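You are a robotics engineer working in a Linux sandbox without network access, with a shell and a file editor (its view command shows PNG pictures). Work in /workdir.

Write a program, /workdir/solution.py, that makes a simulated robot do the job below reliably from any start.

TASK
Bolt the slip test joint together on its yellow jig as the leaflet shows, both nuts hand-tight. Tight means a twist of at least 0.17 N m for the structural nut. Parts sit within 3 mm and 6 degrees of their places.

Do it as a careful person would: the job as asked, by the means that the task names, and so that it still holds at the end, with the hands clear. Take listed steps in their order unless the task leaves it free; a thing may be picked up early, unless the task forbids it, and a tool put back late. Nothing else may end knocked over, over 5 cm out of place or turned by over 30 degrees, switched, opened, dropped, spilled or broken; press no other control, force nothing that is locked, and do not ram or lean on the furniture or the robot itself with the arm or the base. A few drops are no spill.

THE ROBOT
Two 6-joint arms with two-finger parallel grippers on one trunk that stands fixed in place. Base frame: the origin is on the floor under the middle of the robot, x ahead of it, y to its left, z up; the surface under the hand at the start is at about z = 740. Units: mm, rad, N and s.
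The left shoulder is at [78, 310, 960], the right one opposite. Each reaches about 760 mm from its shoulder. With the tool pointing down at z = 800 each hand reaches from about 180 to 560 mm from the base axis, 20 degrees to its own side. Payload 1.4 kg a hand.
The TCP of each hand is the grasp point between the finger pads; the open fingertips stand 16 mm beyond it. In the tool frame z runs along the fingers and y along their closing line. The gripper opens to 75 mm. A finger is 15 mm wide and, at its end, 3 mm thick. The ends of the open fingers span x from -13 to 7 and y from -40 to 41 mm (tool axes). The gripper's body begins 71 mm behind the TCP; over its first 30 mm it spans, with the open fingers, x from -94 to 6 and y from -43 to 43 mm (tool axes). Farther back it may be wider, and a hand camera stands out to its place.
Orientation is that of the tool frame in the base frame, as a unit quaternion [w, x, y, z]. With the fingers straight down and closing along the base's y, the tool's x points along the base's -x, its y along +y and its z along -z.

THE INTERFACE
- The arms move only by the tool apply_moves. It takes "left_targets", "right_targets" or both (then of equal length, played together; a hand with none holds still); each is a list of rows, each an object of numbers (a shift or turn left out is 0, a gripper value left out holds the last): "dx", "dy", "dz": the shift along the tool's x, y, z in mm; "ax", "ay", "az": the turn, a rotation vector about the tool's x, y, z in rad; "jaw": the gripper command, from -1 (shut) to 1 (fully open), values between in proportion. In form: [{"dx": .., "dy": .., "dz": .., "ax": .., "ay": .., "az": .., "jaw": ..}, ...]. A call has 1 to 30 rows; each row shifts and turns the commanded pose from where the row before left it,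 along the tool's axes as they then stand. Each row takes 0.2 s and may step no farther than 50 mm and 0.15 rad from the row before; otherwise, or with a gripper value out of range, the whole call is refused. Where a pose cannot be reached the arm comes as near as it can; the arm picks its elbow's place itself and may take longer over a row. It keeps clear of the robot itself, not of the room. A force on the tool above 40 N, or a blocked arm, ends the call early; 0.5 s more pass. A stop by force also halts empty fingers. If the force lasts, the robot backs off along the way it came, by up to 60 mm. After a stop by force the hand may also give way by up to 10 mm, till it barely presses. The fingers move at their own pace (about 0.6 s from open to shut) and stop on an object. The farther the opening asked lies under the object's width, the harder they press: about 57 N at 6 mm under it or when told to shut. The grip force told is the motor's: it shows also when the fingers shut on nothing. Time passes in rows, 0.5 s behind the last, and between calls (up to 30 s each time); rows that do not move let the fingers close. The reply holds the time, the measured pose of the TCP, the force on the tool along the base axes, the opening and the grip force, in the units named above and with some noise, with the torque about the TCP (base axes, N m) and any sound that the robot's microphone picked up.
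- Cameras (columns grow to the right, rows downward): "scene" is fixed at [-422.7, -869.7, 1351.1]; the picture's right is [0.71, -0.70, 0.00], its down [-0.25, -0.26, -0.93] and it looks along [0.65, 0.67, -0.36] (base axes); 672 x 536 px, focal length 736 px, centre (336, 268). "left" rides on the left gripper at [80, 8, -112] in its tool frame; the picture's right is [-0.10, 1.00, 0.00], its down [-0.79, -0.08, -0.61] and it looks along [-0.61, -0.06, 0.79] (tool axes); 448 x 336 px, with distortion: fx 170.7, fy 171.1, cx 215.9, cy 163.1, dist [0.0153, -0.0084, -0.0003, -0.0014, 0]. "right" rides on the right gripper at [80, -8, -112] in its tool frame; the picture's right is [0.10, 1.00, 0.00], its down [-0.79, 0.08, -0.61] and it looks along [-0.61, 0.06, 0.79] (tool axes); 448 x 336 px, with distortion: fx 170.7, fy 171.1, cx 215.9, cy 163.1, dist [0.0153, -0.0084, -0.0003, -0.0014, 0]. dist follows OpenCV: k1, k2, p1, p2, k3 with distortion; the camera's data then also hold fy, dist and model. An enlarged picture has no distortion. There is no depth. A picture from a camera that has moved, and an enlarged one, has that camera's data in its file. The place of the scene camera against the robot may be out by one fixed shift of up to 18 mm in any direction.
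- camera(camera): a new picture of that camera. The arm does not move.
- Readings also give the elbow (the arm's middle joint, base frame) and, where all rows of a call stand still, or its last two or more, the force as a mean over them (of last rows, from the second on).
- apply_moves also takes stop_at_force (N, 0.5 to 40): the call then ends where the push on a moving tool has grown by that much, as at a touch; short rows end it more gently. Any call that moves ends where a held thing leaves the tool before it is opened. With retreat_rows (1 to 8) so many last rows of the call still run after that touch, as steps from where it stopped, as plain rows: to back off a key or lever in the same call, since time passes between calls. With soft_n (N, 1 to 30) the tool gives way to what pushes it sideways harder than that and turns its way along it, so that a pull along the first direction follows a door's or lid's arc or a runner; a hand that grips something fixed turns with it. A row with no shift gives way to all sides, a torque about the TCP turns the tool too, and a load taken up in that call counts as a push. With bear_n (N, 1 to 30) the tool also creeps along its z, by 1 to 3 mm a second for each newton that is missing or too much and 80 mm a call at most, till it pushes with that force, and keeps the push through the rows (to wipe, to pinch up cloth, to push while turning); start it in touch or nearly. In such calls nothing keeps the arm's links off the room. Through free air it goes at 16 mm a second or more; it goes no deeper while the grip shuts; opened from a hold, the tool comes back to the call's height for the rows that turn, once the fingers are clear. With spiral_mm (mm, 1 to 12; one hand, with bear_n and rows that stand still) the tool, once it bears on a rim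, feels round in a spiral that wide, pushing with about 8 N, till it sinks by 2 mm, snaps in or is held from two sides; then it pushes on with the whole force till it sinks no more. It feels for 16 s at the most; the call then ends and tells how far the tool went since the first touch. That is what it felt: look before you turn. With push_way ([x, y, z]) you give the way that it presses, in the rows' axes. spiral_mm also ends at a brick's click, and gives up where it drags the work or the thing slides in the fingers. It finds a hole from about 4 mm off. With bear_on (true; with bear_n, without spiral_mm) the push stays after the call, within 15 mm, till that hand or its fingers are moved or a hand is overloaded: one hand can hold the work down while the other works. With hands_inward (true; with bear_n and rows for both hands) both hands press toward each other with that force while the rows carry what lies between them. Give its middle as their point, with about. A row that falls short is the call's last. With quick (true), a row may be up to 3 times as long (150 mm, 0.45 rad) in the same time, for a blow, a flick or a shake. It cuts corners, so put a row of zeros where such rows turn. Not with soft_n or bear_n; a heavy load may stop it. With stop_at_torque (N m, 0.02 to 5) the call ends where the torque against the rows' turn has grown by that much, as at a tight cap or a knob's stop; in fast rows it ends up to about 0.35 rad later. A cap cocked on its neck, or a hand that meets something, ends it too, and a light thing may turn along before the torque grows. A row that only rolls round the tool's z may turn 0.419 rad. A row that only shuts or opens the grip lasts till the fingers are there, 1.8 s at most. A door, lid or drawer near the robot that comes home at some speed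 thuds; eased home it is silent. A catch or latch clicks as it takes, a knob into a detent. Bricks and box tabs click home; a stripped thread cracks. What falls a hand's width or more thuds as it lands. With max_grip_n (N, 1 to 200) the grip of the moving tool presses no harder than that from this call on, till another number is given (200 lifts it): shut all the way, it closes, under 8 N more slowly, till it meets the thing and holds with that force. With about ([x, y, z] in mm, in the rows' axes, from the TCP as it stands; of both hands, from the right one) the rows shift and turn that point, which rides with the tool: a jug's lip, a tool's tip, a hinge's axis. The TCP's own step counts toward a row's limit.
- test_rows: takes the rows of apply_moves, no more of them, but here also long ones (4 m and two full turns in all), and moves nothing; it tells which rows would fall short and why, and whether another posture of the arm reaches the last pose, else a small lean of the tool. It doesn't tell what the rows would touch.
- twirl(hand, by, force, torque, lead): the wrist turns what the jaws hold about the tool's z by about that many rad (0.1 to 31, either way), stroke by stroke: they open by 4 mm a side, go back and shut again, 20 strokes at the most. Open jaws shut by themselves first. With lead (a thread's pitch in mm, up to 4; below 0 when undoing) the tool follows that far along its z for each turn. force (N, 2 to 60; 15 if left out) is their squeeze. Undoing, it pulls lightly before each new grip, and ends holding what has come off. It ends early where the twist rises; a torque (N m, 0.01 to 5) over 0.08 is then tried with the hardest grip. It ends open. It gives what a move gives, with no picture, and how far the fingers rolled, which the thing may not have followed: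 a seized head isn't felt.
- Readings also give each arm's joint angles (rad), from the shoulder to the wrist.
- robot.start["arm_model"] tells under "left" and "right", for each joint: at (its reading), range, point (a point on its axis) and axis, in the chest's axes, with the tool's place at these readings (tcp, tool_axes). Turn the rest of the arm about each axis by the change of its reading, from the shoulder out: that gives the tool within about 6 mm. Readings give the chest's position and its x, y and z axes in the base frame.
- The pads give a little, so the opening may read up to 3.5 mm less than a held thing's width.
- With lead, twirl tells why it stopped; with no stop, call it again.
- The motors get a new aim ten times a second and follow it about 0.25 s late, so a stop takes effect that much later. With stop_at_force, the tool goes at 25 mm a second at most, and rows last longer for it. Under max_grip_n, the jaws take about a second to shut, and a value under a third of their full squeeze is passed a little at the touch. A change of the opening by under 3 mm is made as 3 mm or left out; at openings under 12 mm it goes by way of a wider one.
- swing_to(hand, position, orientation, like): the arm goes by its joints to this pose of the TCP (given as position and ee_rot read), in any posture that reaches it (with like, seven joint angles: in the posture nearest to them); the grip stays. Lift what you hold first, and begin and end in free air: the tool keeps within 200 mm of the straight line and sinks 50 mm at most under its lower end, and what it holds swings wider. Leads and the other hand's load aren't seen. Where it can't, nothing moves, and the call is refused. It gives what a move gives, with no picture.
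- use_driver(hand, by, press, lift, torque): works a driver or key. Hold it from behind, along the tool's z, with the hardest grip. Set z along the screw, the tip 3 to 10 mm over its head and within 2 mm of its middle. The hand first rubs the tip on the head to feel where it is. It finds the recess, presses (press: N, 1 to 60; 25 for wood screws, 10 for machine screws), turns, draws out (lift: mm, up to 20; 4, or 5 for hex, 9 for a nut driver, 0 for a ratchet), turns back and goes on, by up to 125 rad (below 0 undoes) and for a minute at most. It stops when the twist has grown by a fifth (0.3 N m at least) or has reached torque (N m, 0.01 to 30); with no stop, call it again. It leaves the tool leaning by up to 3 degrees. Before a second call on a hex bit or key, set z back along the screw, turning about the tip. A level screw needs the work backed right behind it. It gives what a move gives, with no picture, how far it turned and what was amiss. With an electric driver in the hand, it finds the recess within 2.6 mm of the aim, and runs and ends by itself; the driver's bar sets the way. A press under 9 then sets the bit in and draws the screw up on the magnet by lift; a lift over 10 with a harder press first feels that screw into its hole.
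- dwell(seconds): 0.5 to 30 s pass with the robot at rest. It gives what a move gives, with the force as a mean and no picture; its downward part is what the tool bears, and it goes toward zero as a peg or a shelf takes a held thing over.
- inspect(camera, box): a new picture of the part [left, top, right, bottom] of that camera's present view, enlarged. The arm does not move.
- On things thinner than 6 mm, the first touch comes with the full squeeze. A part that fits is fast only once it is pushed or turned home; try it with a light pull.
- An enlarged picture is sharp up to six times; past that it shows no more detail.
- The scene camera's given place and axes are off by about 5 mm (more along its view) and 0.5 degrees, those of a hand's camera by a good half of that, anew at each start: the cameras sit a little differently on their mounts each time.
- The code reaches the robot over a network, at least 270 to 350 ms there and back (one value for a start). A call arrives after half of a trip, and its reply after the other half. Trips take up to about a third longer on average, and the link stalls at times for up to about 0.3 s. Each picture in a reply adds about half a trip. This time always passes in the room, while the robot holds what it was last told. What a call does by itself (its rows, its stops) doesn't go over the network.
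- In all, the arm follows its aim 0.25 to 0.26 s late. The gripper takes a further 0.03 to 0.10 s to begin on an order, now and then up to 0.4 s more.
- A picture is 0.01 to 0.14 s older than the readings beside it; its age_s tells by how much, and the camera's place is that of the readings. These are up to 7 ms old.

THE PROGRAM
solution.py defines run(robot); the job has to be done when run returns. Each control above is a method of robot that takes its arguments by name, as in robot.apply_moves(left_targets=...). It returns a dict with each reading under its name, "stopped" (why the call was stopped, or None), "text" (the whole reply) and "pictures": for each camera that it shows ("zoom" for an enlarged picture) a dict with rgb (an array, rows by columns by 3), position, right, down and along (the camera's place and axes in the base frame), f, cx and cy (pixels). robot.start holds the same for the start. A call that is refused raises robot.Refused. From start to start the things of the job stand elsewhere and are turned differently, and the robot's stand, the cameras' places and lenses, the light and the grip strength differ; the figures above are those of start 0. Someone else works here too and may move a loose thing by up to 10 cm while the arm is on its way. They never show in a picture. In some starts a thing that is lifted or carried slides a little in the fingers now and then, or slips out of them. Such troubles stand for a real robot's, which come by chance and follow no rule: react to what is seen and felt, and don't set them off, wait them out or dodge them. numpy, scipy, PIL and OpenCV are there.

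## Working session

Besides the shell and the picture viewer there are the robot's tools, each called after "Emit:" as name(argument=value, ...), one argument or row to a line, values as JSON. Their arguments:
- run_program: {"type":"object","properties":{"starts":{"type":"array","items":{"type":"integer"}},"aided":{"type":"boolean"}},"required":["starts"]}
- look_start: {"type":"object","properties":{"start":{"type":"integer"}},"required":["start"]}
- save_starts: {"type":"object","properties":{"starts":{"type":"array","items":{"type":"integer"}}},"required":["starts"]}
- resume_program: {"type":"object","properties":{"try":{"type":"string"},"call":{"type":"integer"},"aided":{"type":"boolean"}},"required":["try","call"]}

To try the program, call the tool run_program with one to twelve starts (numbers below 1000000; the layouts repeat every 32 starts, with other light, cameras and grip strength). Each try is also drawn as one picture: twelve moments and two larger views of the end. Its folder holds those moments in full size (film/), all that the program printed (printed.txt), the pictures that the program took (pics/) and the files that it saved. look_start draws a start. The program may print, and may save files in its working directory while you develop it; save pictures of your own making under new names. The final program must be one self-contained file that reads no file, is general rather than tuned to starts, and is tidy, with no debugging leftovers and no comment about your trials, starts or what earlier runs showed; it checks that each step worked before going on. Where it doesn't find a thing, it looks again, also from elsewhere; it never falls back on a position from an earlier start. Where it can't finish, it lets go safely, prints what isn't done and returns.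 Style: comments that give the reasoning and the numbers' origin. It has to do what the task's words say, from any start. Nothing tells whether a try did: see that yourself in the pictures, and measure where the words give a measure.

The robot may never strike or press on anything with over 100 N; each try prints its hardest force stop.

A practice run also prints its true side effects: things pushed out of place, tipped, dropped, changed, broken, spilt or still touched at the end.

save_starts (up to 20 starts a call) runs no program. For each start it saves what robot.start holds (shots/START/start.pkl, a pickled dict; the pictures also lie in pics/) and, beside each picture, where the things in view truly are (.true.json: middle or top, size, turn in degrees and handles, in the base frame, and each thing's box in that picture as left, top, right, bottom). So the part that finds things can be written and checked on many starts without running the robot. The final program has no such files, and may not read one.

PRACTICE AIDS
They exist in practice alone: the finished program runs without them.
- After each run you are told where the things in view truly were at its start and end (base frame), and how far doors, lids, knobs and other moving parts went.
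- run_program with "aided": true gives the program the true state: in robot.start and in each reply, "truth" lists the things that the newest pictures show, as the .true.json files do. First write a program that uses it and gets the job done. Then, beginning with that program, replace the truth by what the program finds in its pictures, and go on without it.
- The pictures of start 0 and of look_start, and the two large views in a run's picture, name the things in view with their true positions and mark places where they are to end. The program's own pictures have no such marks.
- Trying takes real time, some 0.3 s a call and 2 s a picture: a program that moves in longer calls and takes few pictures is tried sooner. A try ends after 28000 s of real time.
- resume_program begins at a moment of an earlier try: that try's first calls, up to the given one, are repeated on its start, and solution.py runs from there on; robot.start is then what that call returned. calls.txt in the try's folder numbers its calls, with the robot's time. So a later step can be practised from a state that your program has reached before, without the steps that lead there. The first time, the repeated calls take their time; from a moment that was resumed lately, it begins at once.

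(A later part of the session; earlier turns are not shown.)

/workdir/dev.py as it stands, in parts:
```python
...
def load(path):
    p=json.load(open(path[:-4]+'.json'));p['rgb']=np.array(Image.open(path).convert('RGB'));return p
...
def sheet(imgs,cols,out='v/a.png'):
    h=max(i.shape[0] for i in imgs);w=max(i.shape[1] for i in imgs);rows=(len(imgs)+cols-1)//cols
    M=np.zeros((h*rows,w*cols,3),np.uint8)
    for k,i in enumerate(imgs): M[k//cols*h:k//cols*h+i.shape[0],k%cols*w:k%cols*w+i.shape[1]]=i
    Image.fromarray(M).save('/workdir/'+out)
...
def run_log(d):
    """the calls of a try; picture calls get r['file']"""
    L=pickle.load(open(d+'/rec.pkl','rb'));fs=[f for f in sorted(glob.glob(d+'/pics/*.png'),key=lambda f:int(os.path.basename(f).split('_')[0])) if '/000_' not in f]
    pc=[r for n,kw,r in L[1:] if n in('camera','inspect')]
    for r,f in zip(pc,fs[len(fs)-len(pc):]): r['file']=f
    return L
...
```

Emit:
run_program(
  starts=[23,3,7,0],
  aided=true,
)

```text
start 23: the program ran to its end; ended at 1274 s after 583 calls; force stops 0; side effects: none; picture: runs/012_start23/film.png
truly, at the start (base frame, mm): cover plate middle [428.0, 364.0, 761.0], turned -94.0 degrees; cover plate middle [507.0, 358.0, 761.0], turned -94.0 degrees; pull plate middle [587.0, 353.0, 763.0], turned 86.0 degrees; pull plate middle [667.0, 347.0, 763.0], turned -94.0 degrees; structural bolt middle [409.0, -127.0, 768.0], turned 149.0 degrees; hardened washer middle [470.0, -85.0, 760.0], turned -90.0 degrees; hardened washer middle [540.0, -85.0, 760.0], turned -90.0 degrees; structural bolt middle [634.0, -70.0, 776.0], turned -32.0 degrees; hardened washer middle [470.0, -155.0, 760.0], turned -90.0 degrees; hardened washer middle [540.0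, -155.0, 760.0], turned -90.0 degrees; structural nut middle [500.0, -230.0, 754.0], turned -23.0 degrees; structural nut middle [580.0, -225.0, 754.0], turned -90.0 degrees; plate board middle [547.0, 355.0, 749.0], turned -94.0 degrees; slip joint jig middle [550.0, 100.0, 762.0], turned -90.0 degrees; blue t-shirt middle [611.0, -384.0, 790.0], its own corners (two of the hem, then the upper outer ends) [[653.0, -288.0, 746.0], [635.0, -318.0, 745.0], [571.0, -287.0, 774.0], [585.0, -289.0, 748.0]], the middle of its top edge [590.0, -440.0, 825.0], 12% lying open; laundry tub middle [605.0, -388.0, 780.0], turned -90.0 degrees
truly, at the end (base frame, mm): cover plate middle [550.0, 100.0, 773.0], turned 90.0 degrees; cover plate middle [551.0, 100.0, 789.0], turned 90.0 degrees; pull plate middle [550.0, 162.0, 781.0], turned 90.0 degrees; pull plate middle [550.0, 37.0, 781.0], turned -90.0 degrees; structural bolt middle [550.0, 130.0, 784.0], turned 146.0 degrees; hardened washer middle [550.0, 129.0, 794.0], turned -89.0 degrees; structural bolt middle [550.0, 70.0, 784.0], turned -35.0 degrees; hardened washer middle [550.0, 70.0, 794.0], turned -75.0 degrees; structural nut middle [550.0, 130.0, 803.0], turned 21.0 degrees; structural nut middle [550.0, 70.0, 803.0], turned -46.0 degrees; yellow duster middle [503.0, 635.0, 756.0], its own corners [[500.0, 608.0, 740.0], [565.0, 572.0, 757.0], [562.0, 696.0, 711.0], [425.0, 655.0, 741.0]], 24% lying open; plate board middle [547.0, 355.0, 749.0], turned -94.0 degrees; blue t-shirt middle [611.0, -384.0, 790.0], its own corners (two of the hem, then the upper outer ends) [[653.0, -288.0, 746.0], [635.0, -318.0, 745.0], [571.0, -287.0, 774.0], [585.0, -289.0, 748.0]], the middle of its top edge [590.0, -440.0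, 825.0], 12% lying open; laundry tub middle [605.0, -388.0, 780.0], turned -90.0 degrees

start 3: the program ran to its end; ended at 833 s after 402 calls; force stops 0; side effects: none; picture: runs/012_start3/film.png
truly, at the start (base frame, mm): cover plate middle [429.0, 182.0, 761.0], turned -84.0 degrees; cover plate middle [509.0, 191.0, 761.0], turned -84.0 degrees; pull plate middle [588.0, 200.0, 763.0], turned 96.0 degrees; pull plate middle [668.0, 209.0, 763.0], turned -84.0 degrees; structural bolt middle [655.0, -309.0, 776.0], turned 149.0 degrees; hardened washer middle [461.0, -285.0, 760.0], turned -93.0 degrees; hardened washer middle [531.0, -288.0, 760.0], turned -93.0 degrees; structural bolt middle [383.0, -313.0, 768.0], turned 56.0 degrees; hardened washer middle [458.0, -354.0, 760.0], turned -93.0 degrees; hardened washer middle [528.0, -358.0, 760.0], turned -93.0 degrees; structural nut middle [488.0, -404.0, 754.0], turned -6.0 degrees; structural nut middle [564.0, -429.0, 754.0], turned -93.0 degrees; yellow duster middle [503.0, 435.0, 756.0], its own corners [[500.0, 408.0, 740.0], [565.0, 372.0, 757.0], [562.0, 496.0, 711.0], [425.0, 455.0, 741.0]], 24% lying open; plate board middle [548.0, 196.0, 749.0], turned -84.0 degrees; bolt board middle [548.0, -359.0, 750.0], turned -93.0 degrees
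truly, at the end (base frame, mm): cover plate middle [550.0, -101.0, 773.0], turned -90.0 degrees; cover plate middle [381.0, -76.0, 743.0], turned -6.0 degrees; pull plate middle [550.0, -38.0, 781.0], turned 90.0 degrees; pull plate middle [550.0, -163.0, 781.0], turned -90.0 degrees; structural bolt middle [550.0, -130.0, 784.0], turned 150.0 degrees; structural bolt middle [550.0, -70.0, 784.0], turned 150.0 degrees; hardened washer middle [458.0, -354.0, 760.0], turned -93.0 degrees; hardened washer middle [528.0, -358.0, 760.0], turned -93.0 degrees; structural nut middle [488.0, -404.0, 754.0], turned -6.0 degrees; structural nut middle [564.0, -429.0, 754.0], turned -93.0 degrees; yellow duster middle [503.0, 435.0, 756.0], its own corners [[500.0, 408.0, 740.0], [565.0, 372.0, 757.0], [562.0, 496.0, 711.0], [425.0, 455.0, 741.0]], 24% lying open; bolt board middle [548.0, -359.0, 750.0], turned -93.0 degrees; blue t-shirt middle [611.0, -584.0, 790.0], its own corners (two of the hem, then the upper outer ends) [[653.0, -488.0, 746.0], [635.0, -518.0, 745.0], [571.0, -487.0, 774.0], [585.0, -489.0, 748.0]], the middle of its top edge [590.0, -640.0, 825.0], 12% lying open; laundry tub middle [605.0, -588.0, 780.0], turned -90.0 degrees
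solution.py:454: RuntimeWarning: overflow encountered in square
  near = np.exp(-0.5 * (self.edge_gaps() / blur) ** 2)
Stopped: no cover plate is within reach. Not done: cover plate, washer, washer, nut, nut

start 7: the program ran to its end; ended at 1346 s after 614 calls; force stops 0; side effects: none; picture: runs/012_start7/film.png
truly, at the start (base frame, mm): cover plate middle [428.0, 291.0, 761.0], turned -94.0 degrees; cover plate middle [507.0, 285.0, 761.0], turned -94.0 degrees; pull plate middle [587.0, 279.0, 763.0], turned 86.0 degrees; pull plate middle [667.0, 272.0, 763.0], turned -94.0 degrees; structural bolt middle [634.0, 150.0, 768.0], turned 120.0 degrees; hardened washer middle [470.0, -185.0, 760.0], turned -90.0 degrees; hardened washer middle [540.0, -185.0, 760.0], turned -90.0 degrees; structural bolt middle [389.0, -301.0, 768.0], turned 31.0 degrees; hardened washer middle [470.0, -255.0, 760.0], turned -90.0 degrees; hardened washer middle [540.0, -255.0, 760.0], turned -90.0 degrees; structural nut middle [490.0, -325.0, 754.0], turned -90.0 degrees; structural nut middle [580.0, -325.0, 754.0], turned -90.0 degrees; yellow duster middle [503.0, 535.0, 756.0], its own corners [[500.0, 508.0, 740.0], [565.0, 472.0, 757.0], [562.0, 596.0, 711.0], [425.0, 555.0, 741.0]], 24% lying open; plate board middle [547.0, 282.0, 749.0], turned -94.0 degrees; blue t-shirt middle [611.0, -484.0, 790.0], its own corners (two of the hem, then the upper outer ends) [[653.0, -388.0, 746.0], [635.0, -418.0, 745.0], [571.0, -387.0, 774.0], [585.0, -389.0, 748.0]], the middle of its top edge [590.0, -540.0, 825.0], 12% lying open; laundry tub middle [605.0, -488.0, 780.0], turned -90.0 degrees
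truly, at the end (base frame, mm): cover plate middle [549.0, 0.0, 773.0], turned 90.0 degrees; cover plate middle [550.0, 0.0, 789.0], turned 91.0 degrees; pull plate middle [550.0, 62.0, 781.0], turned 90.0 degrees; pull plate middle [550.0, -61.0, 781.0], turned -90.0 degrees; structural bolt middle [550.0, 30.0, 784.0], turned 86.0 degrees; hardened washer middle [549.0, 30.0, 794.0], turned -23.0 degrees; structural bolt middle [550.0, -30.0, 784.0], turned -35.0 degrees; hardened washer middle [550.0, -30.0, 794.0], turned -121.0 degrees; structural nut middle [550.0, -30.0, 803.0], turned -53.0 degrees; structural nut middle [550.0, 30.0, 803.0], turned -35.0 degrees; blue t-shirt middle [611.0, -484.0, 790.0], its own corners (two of the hem, then the upper outer ends) [[653.0, -388.0, 746.0], [635.0, -418.0, 745.0], [571.0, -387.0, 774.0], [585.0, -389.0, 748.0]], the middle of its top edge [590.0, -540.0, 825.0], 12% lying open; laundry tub middle [605.0, -488.0, 780.0], turned -90.0 degrees; plate board middle [547.0, 282.0, 749.0], turned -94.0 degrees; bolt board middle [560.0, -255.0, 750.0], turned -90.0 degrees

start 0: the program ran to its end; ended at 1293 s after 603 calls; force stops 0; side effects: none; picture: runs/012_start0/film.png
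truly, at the start (base frame, mm): cover plate middle [425.0, 186.0, 761.0], turned -91.0 degrees; cover plate middle [505.0, 184.0, 761.0], turned -91.0 degrees; pull plate middle [585.0, 183.0, 763.0], turned 89.0 degrees; pull plate middle [665.0, 182.0, 763.0], turned -91.0 degrees; structural bolt middle [360.0, -270.0, 768.0], turned 103.0 degrees; hardened washer middle [483.0, -232.0, 760.0], turned -94.0 degrees; hardened washer middle [553.0, -236.0, 760.0], turned -94.0 degrees; structural bolt middle [722.0, -269.0, 750.0], turned 84.0 degrees; hardened washer middle [479.0, -302.0, 760.0], turned -94.0 degrees; hardened washer middle [548.0, -306.0, 760.0], turned -94.0 degrees; structural nut middle [494.0, -373.0, 754.0], turned -94.0 degrees; structural nut middle [539.0, -373.0, 754.0], turned -68.0 degrees; yellow duster middle [503.0, 485.0, 756.0], its own corners [[500.0, 458.0, 740.0], [565.0, 422.0, 757.0], [562.0, 546.0, 711.0], [425.0, 505.0, 741.0]], 24% lying open; blue t-shirt middle [611.0, -534.0, 790.0], its own corners (two of the hem, then the upper outer ends) [[653.0, -438.0, 746.0], [635.0, -468.0, 745.0], [571.0, -437.0, 774.0], [585.0, -439.0, 748.0]], the middle of its top edge [590.0, -590.0, 825.0], 12% lying open; laundry tub middle [605.0, -538.0, 780.0], turned -90.0 degrees; bolt board middle [568.0, -307.0, 750.0], turned -94.0 degrees
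truly, at the end (base frame, mm): cover plate middle [550.0, -51.0, 773.0], turned -91.0 degrees; cover plate middle [551.0, -50.0, 789.0], turned -90.0 degrees; pull plate middle [550.0, 11.0, 781.0], turned 90.0 degrees; pull plate middle [550.0, -112.0, 781.0], turned -90.0 degrees; structural bolt middle [550.0, -20.0, 784.0], turned 86.0 degrees; hardened washer middle [550.0, -21.0, 794.0], turned -82.0 degrees; structural bolt middle [550.0, -80.0, 784.0], turned 85.0 degrees; hardened washer middle [550.0, -80.0, 794.0], turned -37.0 degrees; structural nut middle [550.0, -80.0, 803.0], turned -53.0 degrees; structural nut middle [550.0, -20.0, 803.0], turned 11.0 degrees; yellow duster middle [503.0, 485.0, 756.0], its own corners [[500.0, 458.0, 740.0], [565.0, 422.0, 757.0], [562.0, 546.0, 711.0], [425.0, 505.0, 741.0]], 24% lying open; blue t-shirt middle [611.0, -534.0, 790.0], its own corners (two of the hem, then the upper outer ends) [[653.0, -438.0, 746.0], [635.0, -468.0, 745.0], [571.0, -437.0, 774.0], [585.0, -439.0, 748.0]], the middle of its top edge [590.0, -590.0, 825.0], 12% lying open; bolt board middle [568.0, -307.0, 750.0], turned -94.0 degrees; laundry tub middle [605.0, -538.0, 780.0], turned -90.0 degrees
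```

```bash
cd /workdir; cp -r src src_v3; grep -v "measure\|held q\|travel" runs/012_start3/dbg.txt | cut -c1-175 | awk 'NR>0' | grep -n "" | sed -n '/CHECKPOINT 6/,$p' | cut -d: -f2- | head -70
```

```text
335  694.5 CHECKPOINT 6
335  694.5 slide [685.71, 209.71, 745.6] cost 0.83 6/48 125
340  707.2   at 16.0 miss [-4.0, -0.3, 0.1, 0.4, 0.5, -0.1] lead [-2.1, -3.4, 4.6, -0.6, -0.5, -0.2] F [-9.4, 1.5, 2.1]
342  709.7 SETBACK the pull plate lies otherwise than thought
344  714.6 slide [675.91, 208.06, 749.4] cost 0.68 6/45 125
349  722.5   at 16.0 miss [-0.9, -0.2, -0.2, 0.0, 0.5, -0.5] lead [-2.5, -3.7, 1.7, -0.4, 0.4, -0.0] F [-11.1, 2.1, 1.0]
351  724.9   at 0.0 miss [1.0, -0.3, 1.3, 0.2, -0.6, -0.4] lead [-2.5, -3.7, 0.5, -0.3, 0.7, -0.4] F [3.4, -1.0, 1.3]
352  730.9   slid miss [-10.5, 0.7, -5.4, 0.4, 2.1, 0.2] F [7.6, -0.6, 0.7]
354  733.4 take pull plate [562.36, 193.08, 750.06] left cost 4.72 ht -83/20 skew [0.0, 0.0] stop
359  745.3   at 16.0 miss [-0.9, -0.4, 2.3, -0.3, -0.3, 0.6] lead [-2.4, -3.3, 1.5, -0.2, 0.0, -0.5] F [3.7, -1.8, 0.9]
361  747.7   at 0.0 miss [-0.8, 0.7, 0.5, -0.1, 0.3, 0.2] lead [-3.0, -3.8, 1.7, -0.4, -0.2, -0.1] F [0.0, 0.0, 2.4]
362  750.5   shut 49.8 [0.9, -0.2, 1.0, -0.1, 0.4, 0.0]
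368  760.8   at 10.0 miss [-0.2, -0.4, -1.8, -0.3, -0.2, 0.5] lead [-0.2, -5.4, 7.5, -1.1, -0.8, -0.3] F [-3.6, 3.8, -2.3]
372  766.8 take pull plate [340.12, -18.67, 744.96] right cost 2.35 ht 90/27 skew [0.0, 0.0] 
378  785.6   at 16.0 miss [1.4, -1.8, -0.7, -0.5, -0.0, -0.4] lead [-0.4, 0.8, -0.4, 0.2, -0.2, 0.5] F [-2.6, -2.8, 1.2]
380  788.6   at 0.0 miss [0.3, -0.4, -1.2, -0.4, 0.2, -0.1] lead [0.9, -0.8, -1.0, -0.0, -0.2, 0.2] F [0.1, 0.0, 2.0]
381  791.6   shut 49.8 [0.1, 0.3, -0.2, -0.3, 0.2, -0.2]
383  794.1 offer pull plate -62 cost 1.12 ht 90/30 margin 0.4
388  802.1   at 53.3 miss [-0.1, 0.1, 0.2, 0.5, -0.6, 0.1] lead [2.2, 4.2, 3.3, 1.5, -0.7, 0.3] F [8.1, 1.1, -3.0]
390  804.4   at 42.3 miss [0.5, 1.1, 2.9, 0.3, -0.2, 0.2] lead [2.6, 3.5, 3.6, 1.7, -0.7, 0.4] F [12.5, 1.7, -4.9]
392  807.4   lowered to 28.3 off [-0.33, 0.02, 32.81] lean 0.12 enough 32.3 F [-2.4, 0.7, -3.3] TRUE [550, -163, 815] y-90 t1
394  810.0   lowered to 22.3 off [-0.19, 0.43, 24.96] lean 0.31 enough 32.3 F [7.0, 1.8, -3.8] TRUE [550, -163, 806] y-90 t1
396  813.1   lowered to -1.0 off [0.04, 0.45, 2.1] lean 0.27 enough 3.5 F [-5.3, -0.7, -2.8] TRUE [550, -163, 784] y-90 t1
399  819.1 confirm pull plate -62 True [-0.0, -0.2, -0.6, 0.3, 0.1, 0.1] TRUE [550, -163, 781] y-90 t0
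399  819.1 CHECKPOINT 7
399  819.1 SETBACK no cover plate is within reach
400  821.7 SETBACK no cover plate is within reach
400  821.7 SETBACK no cover plate is within reach
400  821.7 SETBACK no cover plate is within reach
400  821.7 SETBACK no cover plate is within reach
400  821.7 SETBACK no cover plate is within reach
400  821.7 SETBACK no cover plate is within reach
400  821.7 SETBACK no cover plate is within reach
400  821.7 SETBACK no cover plate is within reach
400  821.7 SETBACK no cover plate is within reach
400  821.7 SETBACK no cover plate is within reach
400  821.7 SETBACK no cover plate is within reach
402  833.1 end; real 1429 s, cpu 327 s
```

```bash
cd /workdir; for s in 23 7 0 3; do echo == $s; grep "SETBACK\|HALTED\|NOT SEEN\|put aside\|again?\|end;" runs/012_start$s/dbg.txt | cut -c1-150 | uniq -f2 | head -24; done
```

```text
== 23
170  333.2 SETBACK the pull plate doesn't go down
437  896.9   HALTED stopped in row 24 (left hand): the torque grew by the amount asked; the commanded pose is now the measured one [-1.1, 0.5, 0.3] [0
443  907.0   HALTED stopped in row 4 (left hand): the torque grew by the amount asked; the commanded pose is now the measured one [-8.8, 5.0, -1.9] [-
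573 1251.3   HALTED stopped in row 8 (left hand): the torque grew by the amount asked; the commanded pose is now the measured one [6.8, -2.6, 1.9] [0.
579 1262.6   HALTED stopped in row 3 (left hand): the torque grew by the amount asked; the commanded pose is now the measured one [-6.0, 5.1, -1.3] [0
583 1273.4 end; real 3158 s, cpu 228 s
== 7
137  290.3   HALTED stopped in row 8 (left hand): the held thing left the tool; the commanded pose is now the measured one [0.9, -0.4, -2.9] [-0.03, -
137  290.3 SETBACK stopped in row 8 (left hand): the held thing left the tool; the commanded pose is now the measured one
477  997.8   HALTED stopped in row 30 (right hand): the torque grew by the amount asked; the commanded pose is now the measured one [2.4, 3.0, 1.0] [0
483 1007.4   HALTED stopped in row 3 (right hand): the torque grew by the amount asked; the commanded pose is now the measured one [-5.6, -3.1, -1.0] 
605 1322.8   HALTED stopped in row 7 (right hand): the torque grew by the amount asked; the commanded pose is now the measured one [5.7, 4.7, 2.5] [-0
610 1332.9   HALTED stopped in row 3 (right hand): the torque grew by the amount asked; the commanded pose is now the measured one [-9.4, -0.6, -0.6] 
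614 1345.9 end; real 3313 s, cpu 254 s
== 0
240  465.4   again? jig 0.33 418 [-10.36, -55.79, -7.77]
240  465.4   again? jig 0.39 359 [-10.66, -16.51, -7.25]
460  941.6   HALTED stopped in row 9 (right hand): the torque grew by the amount asked; the commanded pose is now the measured one [3.5, 3.2, 1.6] [0.
466  950.7   HALTED stopped in row 3 (right hand): the torque grew by the amount asked; the commanded pose is now the measured one [-0.1, -0.4, 0.7] [
593 1272.9   HALTED stopped in row 5 (right hand): the torque grew by the amount asked; the commanded pose is now the measured one [4.2, 4.6, 2.1] [-0
599 1282.3   HALTED stopped in row 4 (right hand): the torque grew by the amount asked; the commanded pose is now the measured one [-0.1, 0.3, 1.4] [-
603 1292.5 end; real 3227 s, cpu 224 s
== 3
194  431.4 SETBACK the cover plate lies otherwise than thought
238  506.0 SETBACK the pull plate lies otherwise than thought
271  576.8   HALTED stopped in row 14 (right hand): the held thing left the tool; the commanded pose is now the measured one [-1.6, -1.2, -0.2] [-0.03
271  576.8 SETBACK stopped in row 14 (right hand): the held thing left the tool; the commanded pose is now the measured one
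293  611.8 SETBACK a pull plate isn't where it was
302  639.4 SETBACK the pull plate lies otherwise than thought
399  819.1 SETBACK no cover plate is within reach
402  833.1 end; real 1429 s, cpu 327 s
```

```bash
cd /workdir; grep -v "measure\|held q\|travel\|  at \|hop" runs/012_start3/dbg.txt | cut -c1-165 | awk '$1>=150 && $1<=335' | head -70
```

```text
150  359.3   shut 28.6 [-1.2, -0.3, 0.0, -0.1, 0.2, -0.1]
152  361.8 offer washer 30 cost 0.17 ht 40/30 margin 1.0
161  376.4   lowered to 38.3 off [-1.34, -0.99, 36.83] lean 0.12 enough 42.3 F [-5.6, -2.2, 2.0] TRUE [550, -70, 804] y-47 t0
163  380.0   lowered to 2.47 off [-0.16, -0.34, 1.99] lean 0.43 enough 6.97 F [-3.4, -2.6, 4.6] TRUE [551, -69, 770] y-47 t0
166  385.3 confirm washer 30 True [0.0, -0.2, 0.1, 0.1, 0.0, -0.0] TRUE [551, -69, 768] y-47 t0
166  385.3 CHECKPOINT 3
166  385.3 take washer [460.46, -286.27, 758.87] right cost 0.32 ht 1/20 skew [0.0, 0.0] 
174  399.6   shut 28.6 [-0.9, -0.3, 0.3, -0.1, 0.2, 0.2]
176  402.1 offer washer -30 cost 0.16 ht 20/19 margin 0.74
185  415.9   lowered to 38.3 off [-0.91, -0.01, 38.27] lean 0.16 enough 42.3 F [-8.1, -2.2, -0.3] TRUE [550, -130, 806] y-69 t1
187  419.8   lowered to 2.37 off [0.01, 0.04, 1.98] lean 0.8 enough 6.87 F [-0.7, 0.3, 1.6] TRUE [551, -130, 770] y-69 t1
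190  424.6 confirm washer -30 True [0.0, 0.0, 0.3, -0.2, -0.2, 0.1] TRUE [551, -130, 768] y-69 t0
190  424.6 CHECKPOINT 4
190  424.6 take cover plate [436.64, 182.27, 743.25] right cost 4.27 ht 89/45 skew [-7.0, 0.0] 
194  431.4 SETBACK the cover plate lies otherwise than thought
194  431.4 take cover plate [431.67, 198.55, 747.75] right cost 2.49 ht 89/47 skew [-7.0, 0.0] 
202  441.9 SETBACK the cover plate lies otherwise than thought
203  445.4 take cover plate [432.84, 190.24, 757.4] right cost 2.22 ht 87/43 skew [-7.0, 0.0] 
211  455.5   shut 49.4 [0.6, -1.3, 0.5, 0.3, 0.1, -0.2]
213  458.2 offer cover plate 0 cost 0.81 ht 90/44 margin 0.63
224  474.4   lowered to 34.3 off [-0.13, 0.35, 29.53] lean 2.78 enough 38.3 F [0.0, 0.0, -0.3] TRUE [550, -101, 803] y-90 t3
226  478.4   lowered to -1.0 off [0.52, 0.44, -0.07] lean 0.78 enough 3.5 F [-5.3, -1.8, 0.7] TRUE [551, -101, 773] y-90 t1
229  484.3 confirm cover plate 0 True [0.5, -0.3, -0.5, -0.0, -0.1, 0.3] TRUE [551, -101, 773] y-90 t0
229  484.3 CHECKPOINT 5
229  484.3 take pull plate [515.91, 188.33, 745.64] left cost 2.63 ht -83/47 skew [0.0, 0.0] 
238  506.0 SETBACK the pull plate lies otherwise than thought
239  509.8 take pull plate [509.46, 184.32, 753.57] left cost 5.01 ht -83/20 skew [0.0, 0.0] stop
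247  525.2   shut 49.6 [1.8, -0.5, -0.2, -0.1, -0.3, -0.3]
257  542.7 take pull plate [396.83, -100.93, 744.85] right cost 2.64 ht -29/47 skew [0.0, 0.0] 
268  568.4   shut 49.3 [-2.2, -2.2, -2.3, -0.1, 0.3, -0.8]
270  571.1 offer pull plate 62 cost 1.04 ht 90/47 margin 0.52
288  593.8   new pull plate q 0.67 [602.97, 215.78, 740.63] -170.92 0.0
288  593.8 take pull plate [602.97, 215.77, 745.63] left cost 5.18 ht -68/47 skew [14.0, 0.0] 
293  611.8 SETBACK a pull plate isn't where it was
298  622.0   new pull plate q 0.7 [603.26, 193.8, 740.33] 0.0 0.0
298  622.0 take pull plate [603.25, 193.8, 745.33] left cost 5.73 ht -76/30 skew [7.0, 0.0] stop
302  639.4 SETBACK the pull plate lies otherwise than thought
303  644.9 take pull plate [589.96, 192.38, 753.01] left cost 2.71 ht -83/48 skew [0.0, 0.0] 
315  662.5   shut 49.8 [0.7, -0.5, -0.9, -0.2, 0.0, 0.0]
317  665.2 offer pull plate 62 cost 0.84 ht -89/48 margin 0.52
330  685.6   lowered to 28.3 off [-0.49, 0.07, 28.76] lean 0.38 enough 32.3 F [-12.6, 5.1, -3.6] TRUE [549, -37, 810] y90 t0
332  689.2   lowered to -1.0 off [-0.23, -0.61, 0.73] lean 0.41 enough 3.5 F [-7.4, 3.0, -2.5] TRUE [550, -38, 782] y90 t0
335  694.5 confirm pull plate 62 True [0.3, -0.1, -0.3, -0.2, 0.2, -0.4] TRUE [550, -38, 781] y90 t0
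335  694.5 CHECKPOINT 6
335  694.5 slide [685.71, 209.71, 745.6] cost 0.83 6/48 125
```

View /workdir/runs/012_start3/film.png

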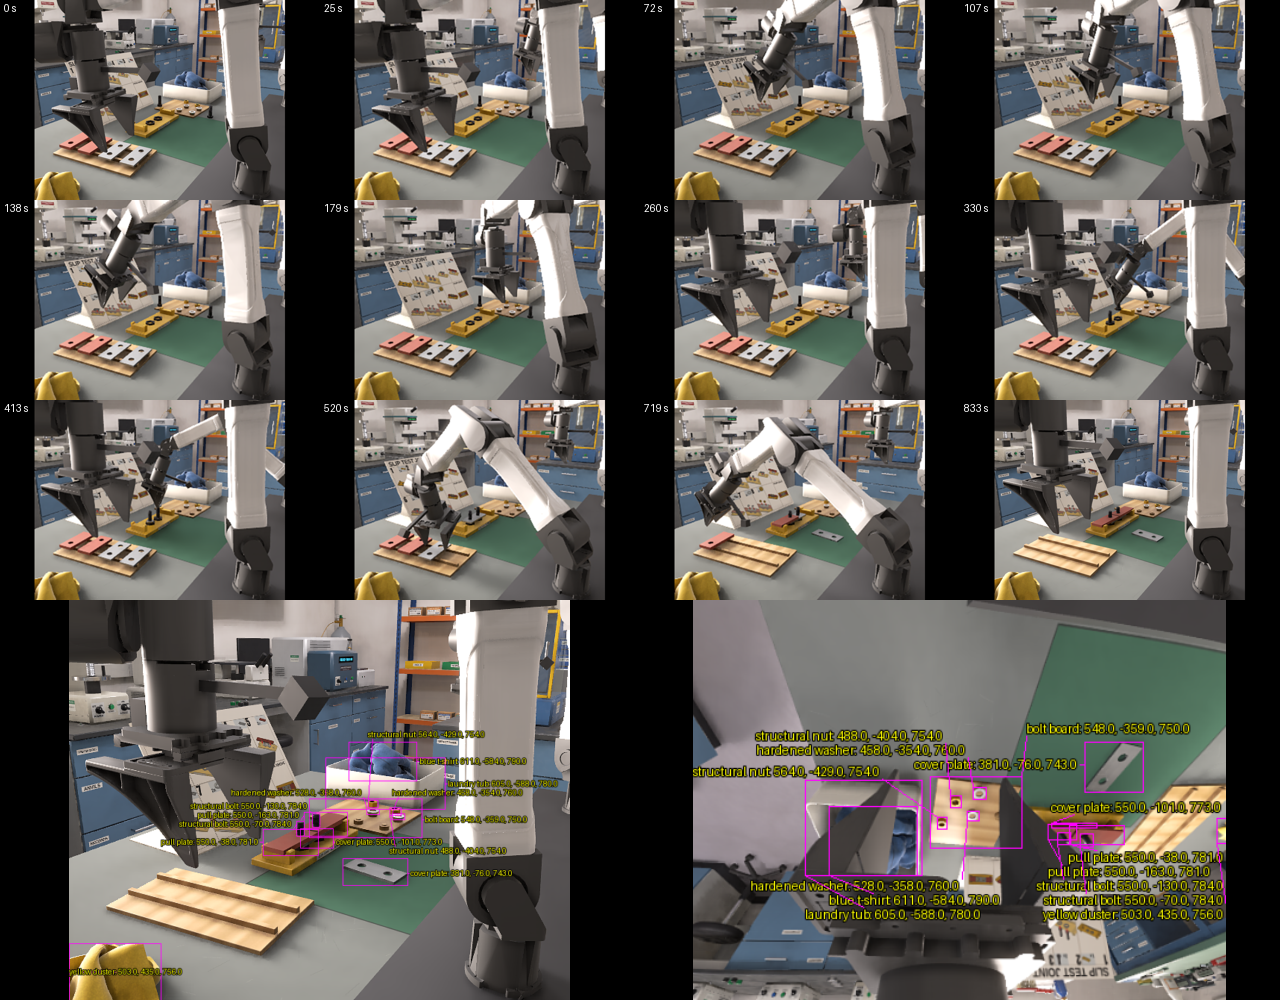

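```bash
cd /workdir; grep -v "held q" runs/012_start3/dbg.txt | cut -c1-140 | awk '$1<=32' | head -70; grep " new " runs/012_start3/dbg.txt | awk '$1>32'; grep -c . runs/012_start3/dbg.txt; for s in 23 7 0; do grep "CHECKPOINT 0" runs/012_start$s/dbg.txt; done
```

```text
  0    0.0  travel right [400.0, -100.0, 950.0] [0, 0, 100, 100, 100, 100]
  2    4.8 fingers [1.93, -1.7, 3.33]
  3    4.8    measure jig q 0.7 n 413 [4.9, -0.4, -5.2, -0.3, 1.3, -0.8] chi 1.03
  3    4.8   new jig q 0.7 [549.83, -104.75, 739.94] 0.0 0.0
  3    4.8  travel right [400.0, -364.75, 950.0] [0, 0, 0, 0, 0, 100]
  5   13.6    measure jig q 0.68 n 419 [1.5, 2.6, -0.4, -0.1, 0.1, 0.2] chi 1.16
  5   13.6    measure tray q 0.71 n 265 [-3.5, 1.3, -1.3, 0.1, 0.1, 2.4] chi 0.89
  5   13.6   new tray q 0.7 [547.58, -360.55, 739.81] -5.0 0.0
  5   13.6    measure tub q 0.81 n 189 [0.1, 4.2, 2.6, -0.2, 0.8, -0.0] chi 2.74
  5   13.6   new tub q 0.78 [602.65, -586.21, 740.56] 0.0 0.0
  6   13.6    measure jig q 0.79 n 233 [-0.2, -0.2, 0.3, 0.1, -0.0, 0.1] chi 0.6
  6   13.6    measure tray q 0.62 n 513 [1.0, 0.3, -1.3, 0.1, -0.0, -0.0] chi 1.74
  6   13.6    measure washer q 0.86 n 74 [-1.4, 0.1, -0.4, 0.0, -0.0, 0.2] chi 0.34
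  6   13.6   new washer q 0.84 [532.31, -288.78, 756.97] 0.0 0.0
  6   13.6    measure washer q 0.79 n 75 [1.3, -0.0, -0.8, -0.0, -0.0, -1.0] chi 0.24
  6   13.6   new washer q 0.79 [529.29, -358.85, 756.93] 0.0 0.0
  6   13.6    measure washer q 0.8 n 94 [0.5, 0.6, -0.2, 0.0, -0.0, 0.1] chi 0.17
  6   13.6   new washer q 0.78 [459.09, -355.77, 756.84] 0.0 0.0
  6   13.6    measure washer q 0.8 n 92 [1.2, 0.6, -0.5, 0.0, -0.0, 1.5] chi 0.25
  6   13.6   new washer q 0.78 [461.98, -285.85, 756.9] 0.0 0.0
  6   13.6    measure bolt q 0.72 n 179 [-0.2, -0.9, 0.3, -0.0, -0.1, -3.9] chi 0.51
  6   13.6   new bolt q 0.72 [383.68, -314.43, 740.0] 30.57 0.0
  6   13.6    measure nut q 0.7 n 59 [1.7, 0.3, -2.2, 0.0, 0.0, -3.8] chi 0.46
  6   13.6   new nut q 0.64 [565.89, -430.58, 746.95] 0.0 0.0
  7   13.6    measure jig q 0.0 n 0 [0.0, 0.0, 0.0, 0.0, 0.0, 0.0] chi 0.0
  7   13.6    measure tray q 0.8 n 153 [0.2, 0.1, -0.0, -0.0, 0.0, -0.0] chi 0.45
  7   13.6    measure nut q 0.83 n 71 [2.1, 0.8, -1.6, 0.0, -0.0, -52.9] chi 2.85
  7   13.6   new nut q 0.76 [489.7, -405.34, 746.94] 20.59 0.0
  8   13.6    measure jig q 0.8 n 552 [-0.1, -0.2, 0.0, -0.1, 0.0, -0.0] chi 0.42
  8   13.6    measure tray q 0.75 n 210 [-0.0, 0.0, -0.0, 0.0, 0.0, -0.1] chi 0.41
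  8   13.6  travel right [470.0, -364.75, 950.0] [0, 0, 0, 0, 0, 0]
 10   31.1    measure jig q 0.68 n 549 [0.4, -0.1, 0.5, -0.1, -0.2, 0.1] chi 0.56
 10   31.1    measure tray q 0.81 n 136 [0.2, 0.1, -0.0, -0.0, -0.1, 0.0] chi 0.3
 11   31.1    measure jig q 0.8 n 202 [0.2, 0.2, -0.2, 0.2, -0.1, 0.1] chi 0.9
 11   31.1    measure tray q 0.88 n 304 [-0.3, -0.0, 0.1, -0.0, -0.1, -0.1] chi 0.69
 11   31.1    measure bolt q 0.61 n 98 [5.6, 0.9, -0.7, 0.0, 0.0, -6.0] chi 1.11
 11   31.1   new bolt q 0.65 [655.31, -310.69, 747.11] 10.19 0.0
 11   31.1  travel right [470.0, -134.75, 950.0] [0, 0, 0, 0, 0, 0]
 13   38.7    measure jig q 0.67 n 616 [0.6, -1.7, -0.9, -0.1, 0.1, -0.2] chi 1.35
 13   38.7    measure tray q 0.69 n 155 [-1.2, -0.4, 0.2, -0.0, 0.1, -0.2] chi 1.42
 13   38.7    measure leaflet q 0.79 n 111 [0.1, 5.7, -0.2, -0.0, 0.1, -1.2] chi 0.61
 13   38.7   new leaflet q 0.78 [724.61, -137.64, 739.98] 0.0 0.0
 13   38.7  travel right [270.0, -450.0, 1000.0] [0, 0, 0, 0, 100, 100]
 14   45.6  travel left [400.0, 155.25, 950.0] [0, 0, 0, 0, 100, 100]
 16   49.4 fingers [-0.34, 5.71, -0.12]
 17   49.4    measure jig q 0.7 n 413 [3.5, -16.8, 24.4, -2.5, -3.6, -1.5] chi 2.47
 17   49.4    measure tray q 0.84 n 73 [0.5, 0.2, -0.4, 0.0, 0.0, 0.1] chi 0.52
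 18   49.4    measure jig q 0.8 n 143 [0.3, -0.4, -0.1, 0.1, 0.1, -0.1] chi 0.76
 18   49.4    measure tray q 0.0 n 0 [0.0, 0.0, 0.0, 0.0, 0.0, 0.0] chi 0.0
 19   49.4    measure jig q 0.86 n 329 [0.6, -0.2, -0.1, 0.1, 0.3, 0.1] chi 1.37
 19   49.4    measure tray q 0.0 n 4 [0.0, 0.0, -0.0, 0.0, -0.0, 0.0] chi 0.06
 20   49.4    measure jig q 0.0 n 0 [0.0, 0.0, 0.0, 0.0, 0.0, 0.0] chi 0.0
 20   49.4    measure tray q 0.0 n 0 [0.0, 0.0, 0.0, 0.0, 0.0, 0.0] chi 0.0
 20   49.4    measure cover plate q 0.67 n 182 [-4.7, 0.7, 6.6, 0.3, -0.1, -2.4] chi 1.92
 20   49.4   new cover plate q 0.64 [437.92, 181.28, 740.24] 9.0 0.0
 20   49.4  travel left [470.0, 155.25, 950.0] [0, 0, 0, 0, 0, 0]
 22   71.8    measure jig q 0.7 n 517 [0.9, -0.8, 1.0, -0.1, -0.2, -0.2] chi 0.57
 22   71.8    measure tray q 0.75 n 23 [-0.1, 0.0, -0.1, 0.0, 0.0, -0.0] chi 0.21
 23   71.8    measure jig q 0.85 n 203 [0.4, -0.7, -0.4, -0.2, -0.1, -0.1] chi 0.91
 23   71.8    measure tray q 0.0 n 0 [0.0, 0.0, 0.0, 0.0, 0.0, 0.0] chi 0.0
 23   71.8    measure pull plate q 0.83 n 203 [-17.5, -4.0, 13.4, 0.4, -0.8, -2.3] chi 4.61
 23   71.8   new pull plate q 0.7 [686.45, 209.48, 740.62] 9.0 0.0
 24   71.8    measure jig q 0.79 n 671 [0.4, -0.4, -0.4, -0.1, 0.2, 0.0] chi 1.2
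 24   71.8    measure tray q 0.86 n 46 [-0.1, -0.0, -0.1, -0.0, 0.0, -0.0] chi 0.34
 25   71.8    measure jig q 0.0 n 0 [0.0, 0.0, 0.0, 0.0, 0.0, 0.0] chi 0.0
 25   71.8    measure tray q 0.0 n 0 [0.0, 0.0, 0.0, 0.0, 0.0, 0.0] chi 0.0
 25   71.8    measure pull plate q 0.79 n 192 [-6.5, -5.3, 9.0, 0.2, -0.4, -2.4] chi 3.48
 25   71.8   new pull plate q 0.63 [515.56, 187.47, 740.55] -170.92 0.0
 25   71.8  travel left [419.87, 157.57, 950.0] [0, 0, 0, 0, 0, 0]
 27   99.6    measure jig q 0.69 n 472 [0.1, -0.2, 0.0, -0.0, 0.0, 0.0] chi 0.25
 94  267.4   new cover plate q 0.69 [584.68, -510.34, 739.99] 90.04 0.0
288  593.8   new pull plate q 0.67 [602.97, 215.78, 740.63] -170.92 0.0
298  622.0   new pull plate q 0.7 [603.26, 193.8, 740.33] 0.0 0.0
681
 23   66.7 CHECKPOINT 0
 28   88.1 CHECKPOINT 0
 23   60.7 CHECKPOINT 0
```

```bash
cd /workdir; cat > t50.py <<'E'
from dev import *
L=run_log(sys.argv[1]);ims=[load(L[int(k)][2]['file'])['rgb'] for k in sys.argv[3:]]
sheet(ims,int(sys.argv[2]));print([i.shape for i in ims])
E
python t50.py runs/012_start3 3 17 22 20 23 25 94
```

```text
[(336, 448, 3), (336, 448, 3), (333, 448, 3), (333, 448, 3), (333, 448, 3), (333, 448, 3)]
```

View /workdir/v/a.png

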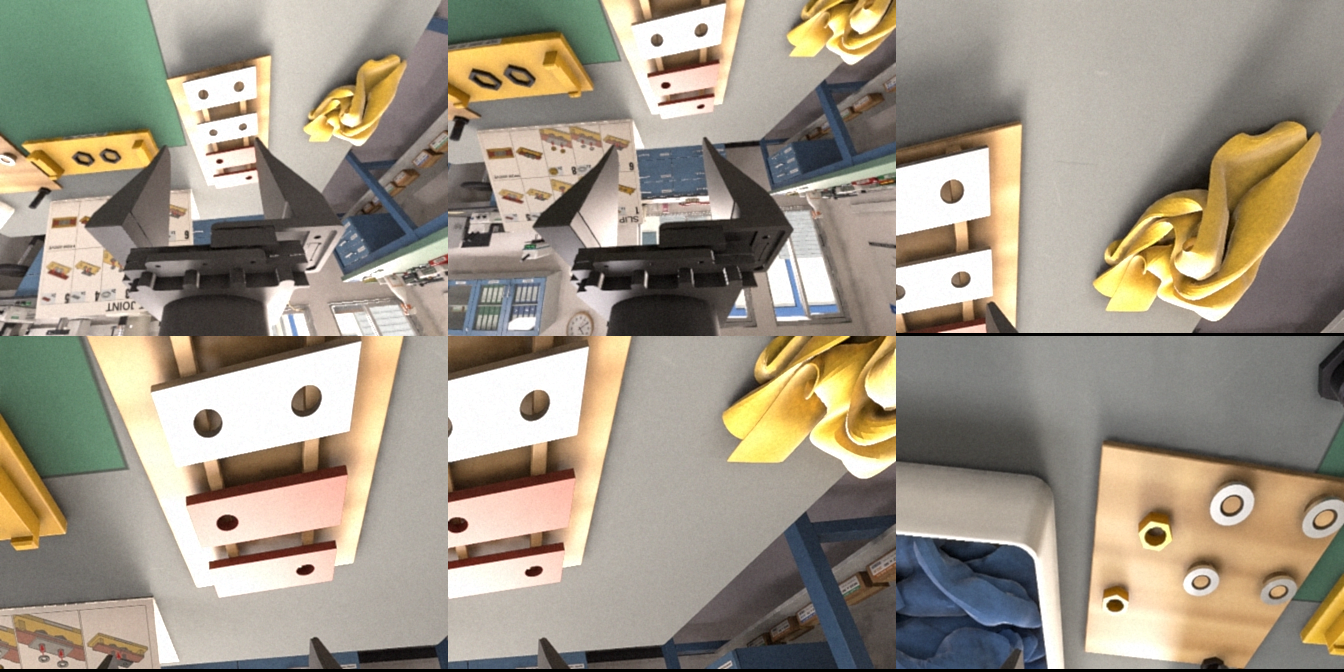

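```bash
cd /workdir; f() { grep -v "measure\|travel" runs/012_start$1/dbg.txt | cut -c1-185 | awk -v a=$2 -v b=$3 '$1>=a && $1<=b'; }; f 23 158 186 | grep -v "held q"; echo; f 7 130 156 | grep -v "  at "; echo;  f 3 268 275
```

```text
158  314.8 offer pull plate 62 cost 0.45 ht -89/30 margin 0.59
163  322.6   at 53.3 miss [1.8, -0.6, 4.4, -0.7, -0.5, 0.3] lead [-0.1, -0.7, 3.9, -0.4, -0.5, -0.2] F [13.9, -2.0, -4.4]
165  324.6   at 42.3 miss [-0.4, -1.2, -1.3, -0.4, 0.1, -0.0] lead [1.1, -0.4, 6.8, -0.8, -1.0, 0.1] F [0.6, -1.1, -4.9]
167  327.5   lowered to 28.3 off [-0.57, 0.35, 33.41] lean 2.01 enough 32.3 F [9.1, -0.3, 2.6] TRUE [550, 166, 815] y91 t2
169  329.8   lowered to 22.3 off [-0.34, -1.28, 30.9] lean 4.49 enough 32.3 F [5.9, 3.5, 7.1] TRUE [550, 165, 814] y91 t5
170  333.2 SETBACK the pull plate doesn't go down
172  336.9 offer pull plate 62 cost 0.43 ht -89/27 margin 0.58
177  341.5   at 53.3 miss [1.2, -0.2, 3.6, -0.1, -0.3, 0.3] lead [-0.7, -0.5, 3.3, -0.5, -0.6, 0.0] F [13.4, -2.1, -3.8]
179  343.7   at 42.3 miss [1.2, -1.1, 0.5, -0.2, 0.2, -0.0] lead [0.4, 0.2, 5.8, -0.5, -0.8, 0.2] F [9.2, -1.2, -5.0]
181  346.5   lowered to 28.3 off [-0.82, 0.43, 34.0] lean 0.96 enough 32.3 F [8.1, -0.1, 3.9] TRUE [549, 166, 816] y91 t1
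183  348.8   lowered to 22.3 off [-0.59, -0.03, 33.14] lean 1.51 enough 32.3 F [-6.6, 3.6, 6.6] TRUE [550, 165, 816] y91 t2
184  351.7 SETBACK the pull plate doesn't go down
186  355.2 offer pull plate 62 cost 0.47 ht -89/26 margin 0.55

136  287.6   shut 49.2 [-2.4, -0.5, -0.1, -0.0, 0.2, -0.2]
142  297.9   new cover plate q 0.92 [503.08, 267.44, 758.15] 171.07 0.0
142  297.9 take cover plate [427.57, 292.23, 761.11] left cost 3.16 ht 71/45 skew [-14.0, 0.0] 
151  315.5   hop 0.0 miss [0.2, -1.0, 1.1, -0.2, -0.2, -0.0] lead [2.4, 0.3, -2.0, -0.0, 0.2, -0.1] F [-4.5, 2.6, 2.1]
152  318.5   shut 49.6 [-2.0, 0.0, 2.5, -0.0, -0.2, 0.2]
154  321.0    held q 0.8 n 441 [-2.0, -0.0, 2.7, 0.3, 0.0, 0.2] slide 0.3 *
154  321.0 offer cover plate 0 cost 0.79 ht -89/44 margin 0.46

268  568.4   shut 49.3 [-2.2, -2.2, -2.3, -0.1, 0.3, -0.8]
270  571.1    held q 0.66 n 402 [-1.1, -0.0, 2.5, 0.4, 0.0, 0.0] slide 0.3 *
270  571.1    held q 0.66 n 403 [-1.1, -0.1, 2.5, 0.4, 0.0, 0.0] slide 3 
270  571.1 offer pull plate 62 cost 1.04 ht 90/47 margin 0.52
```

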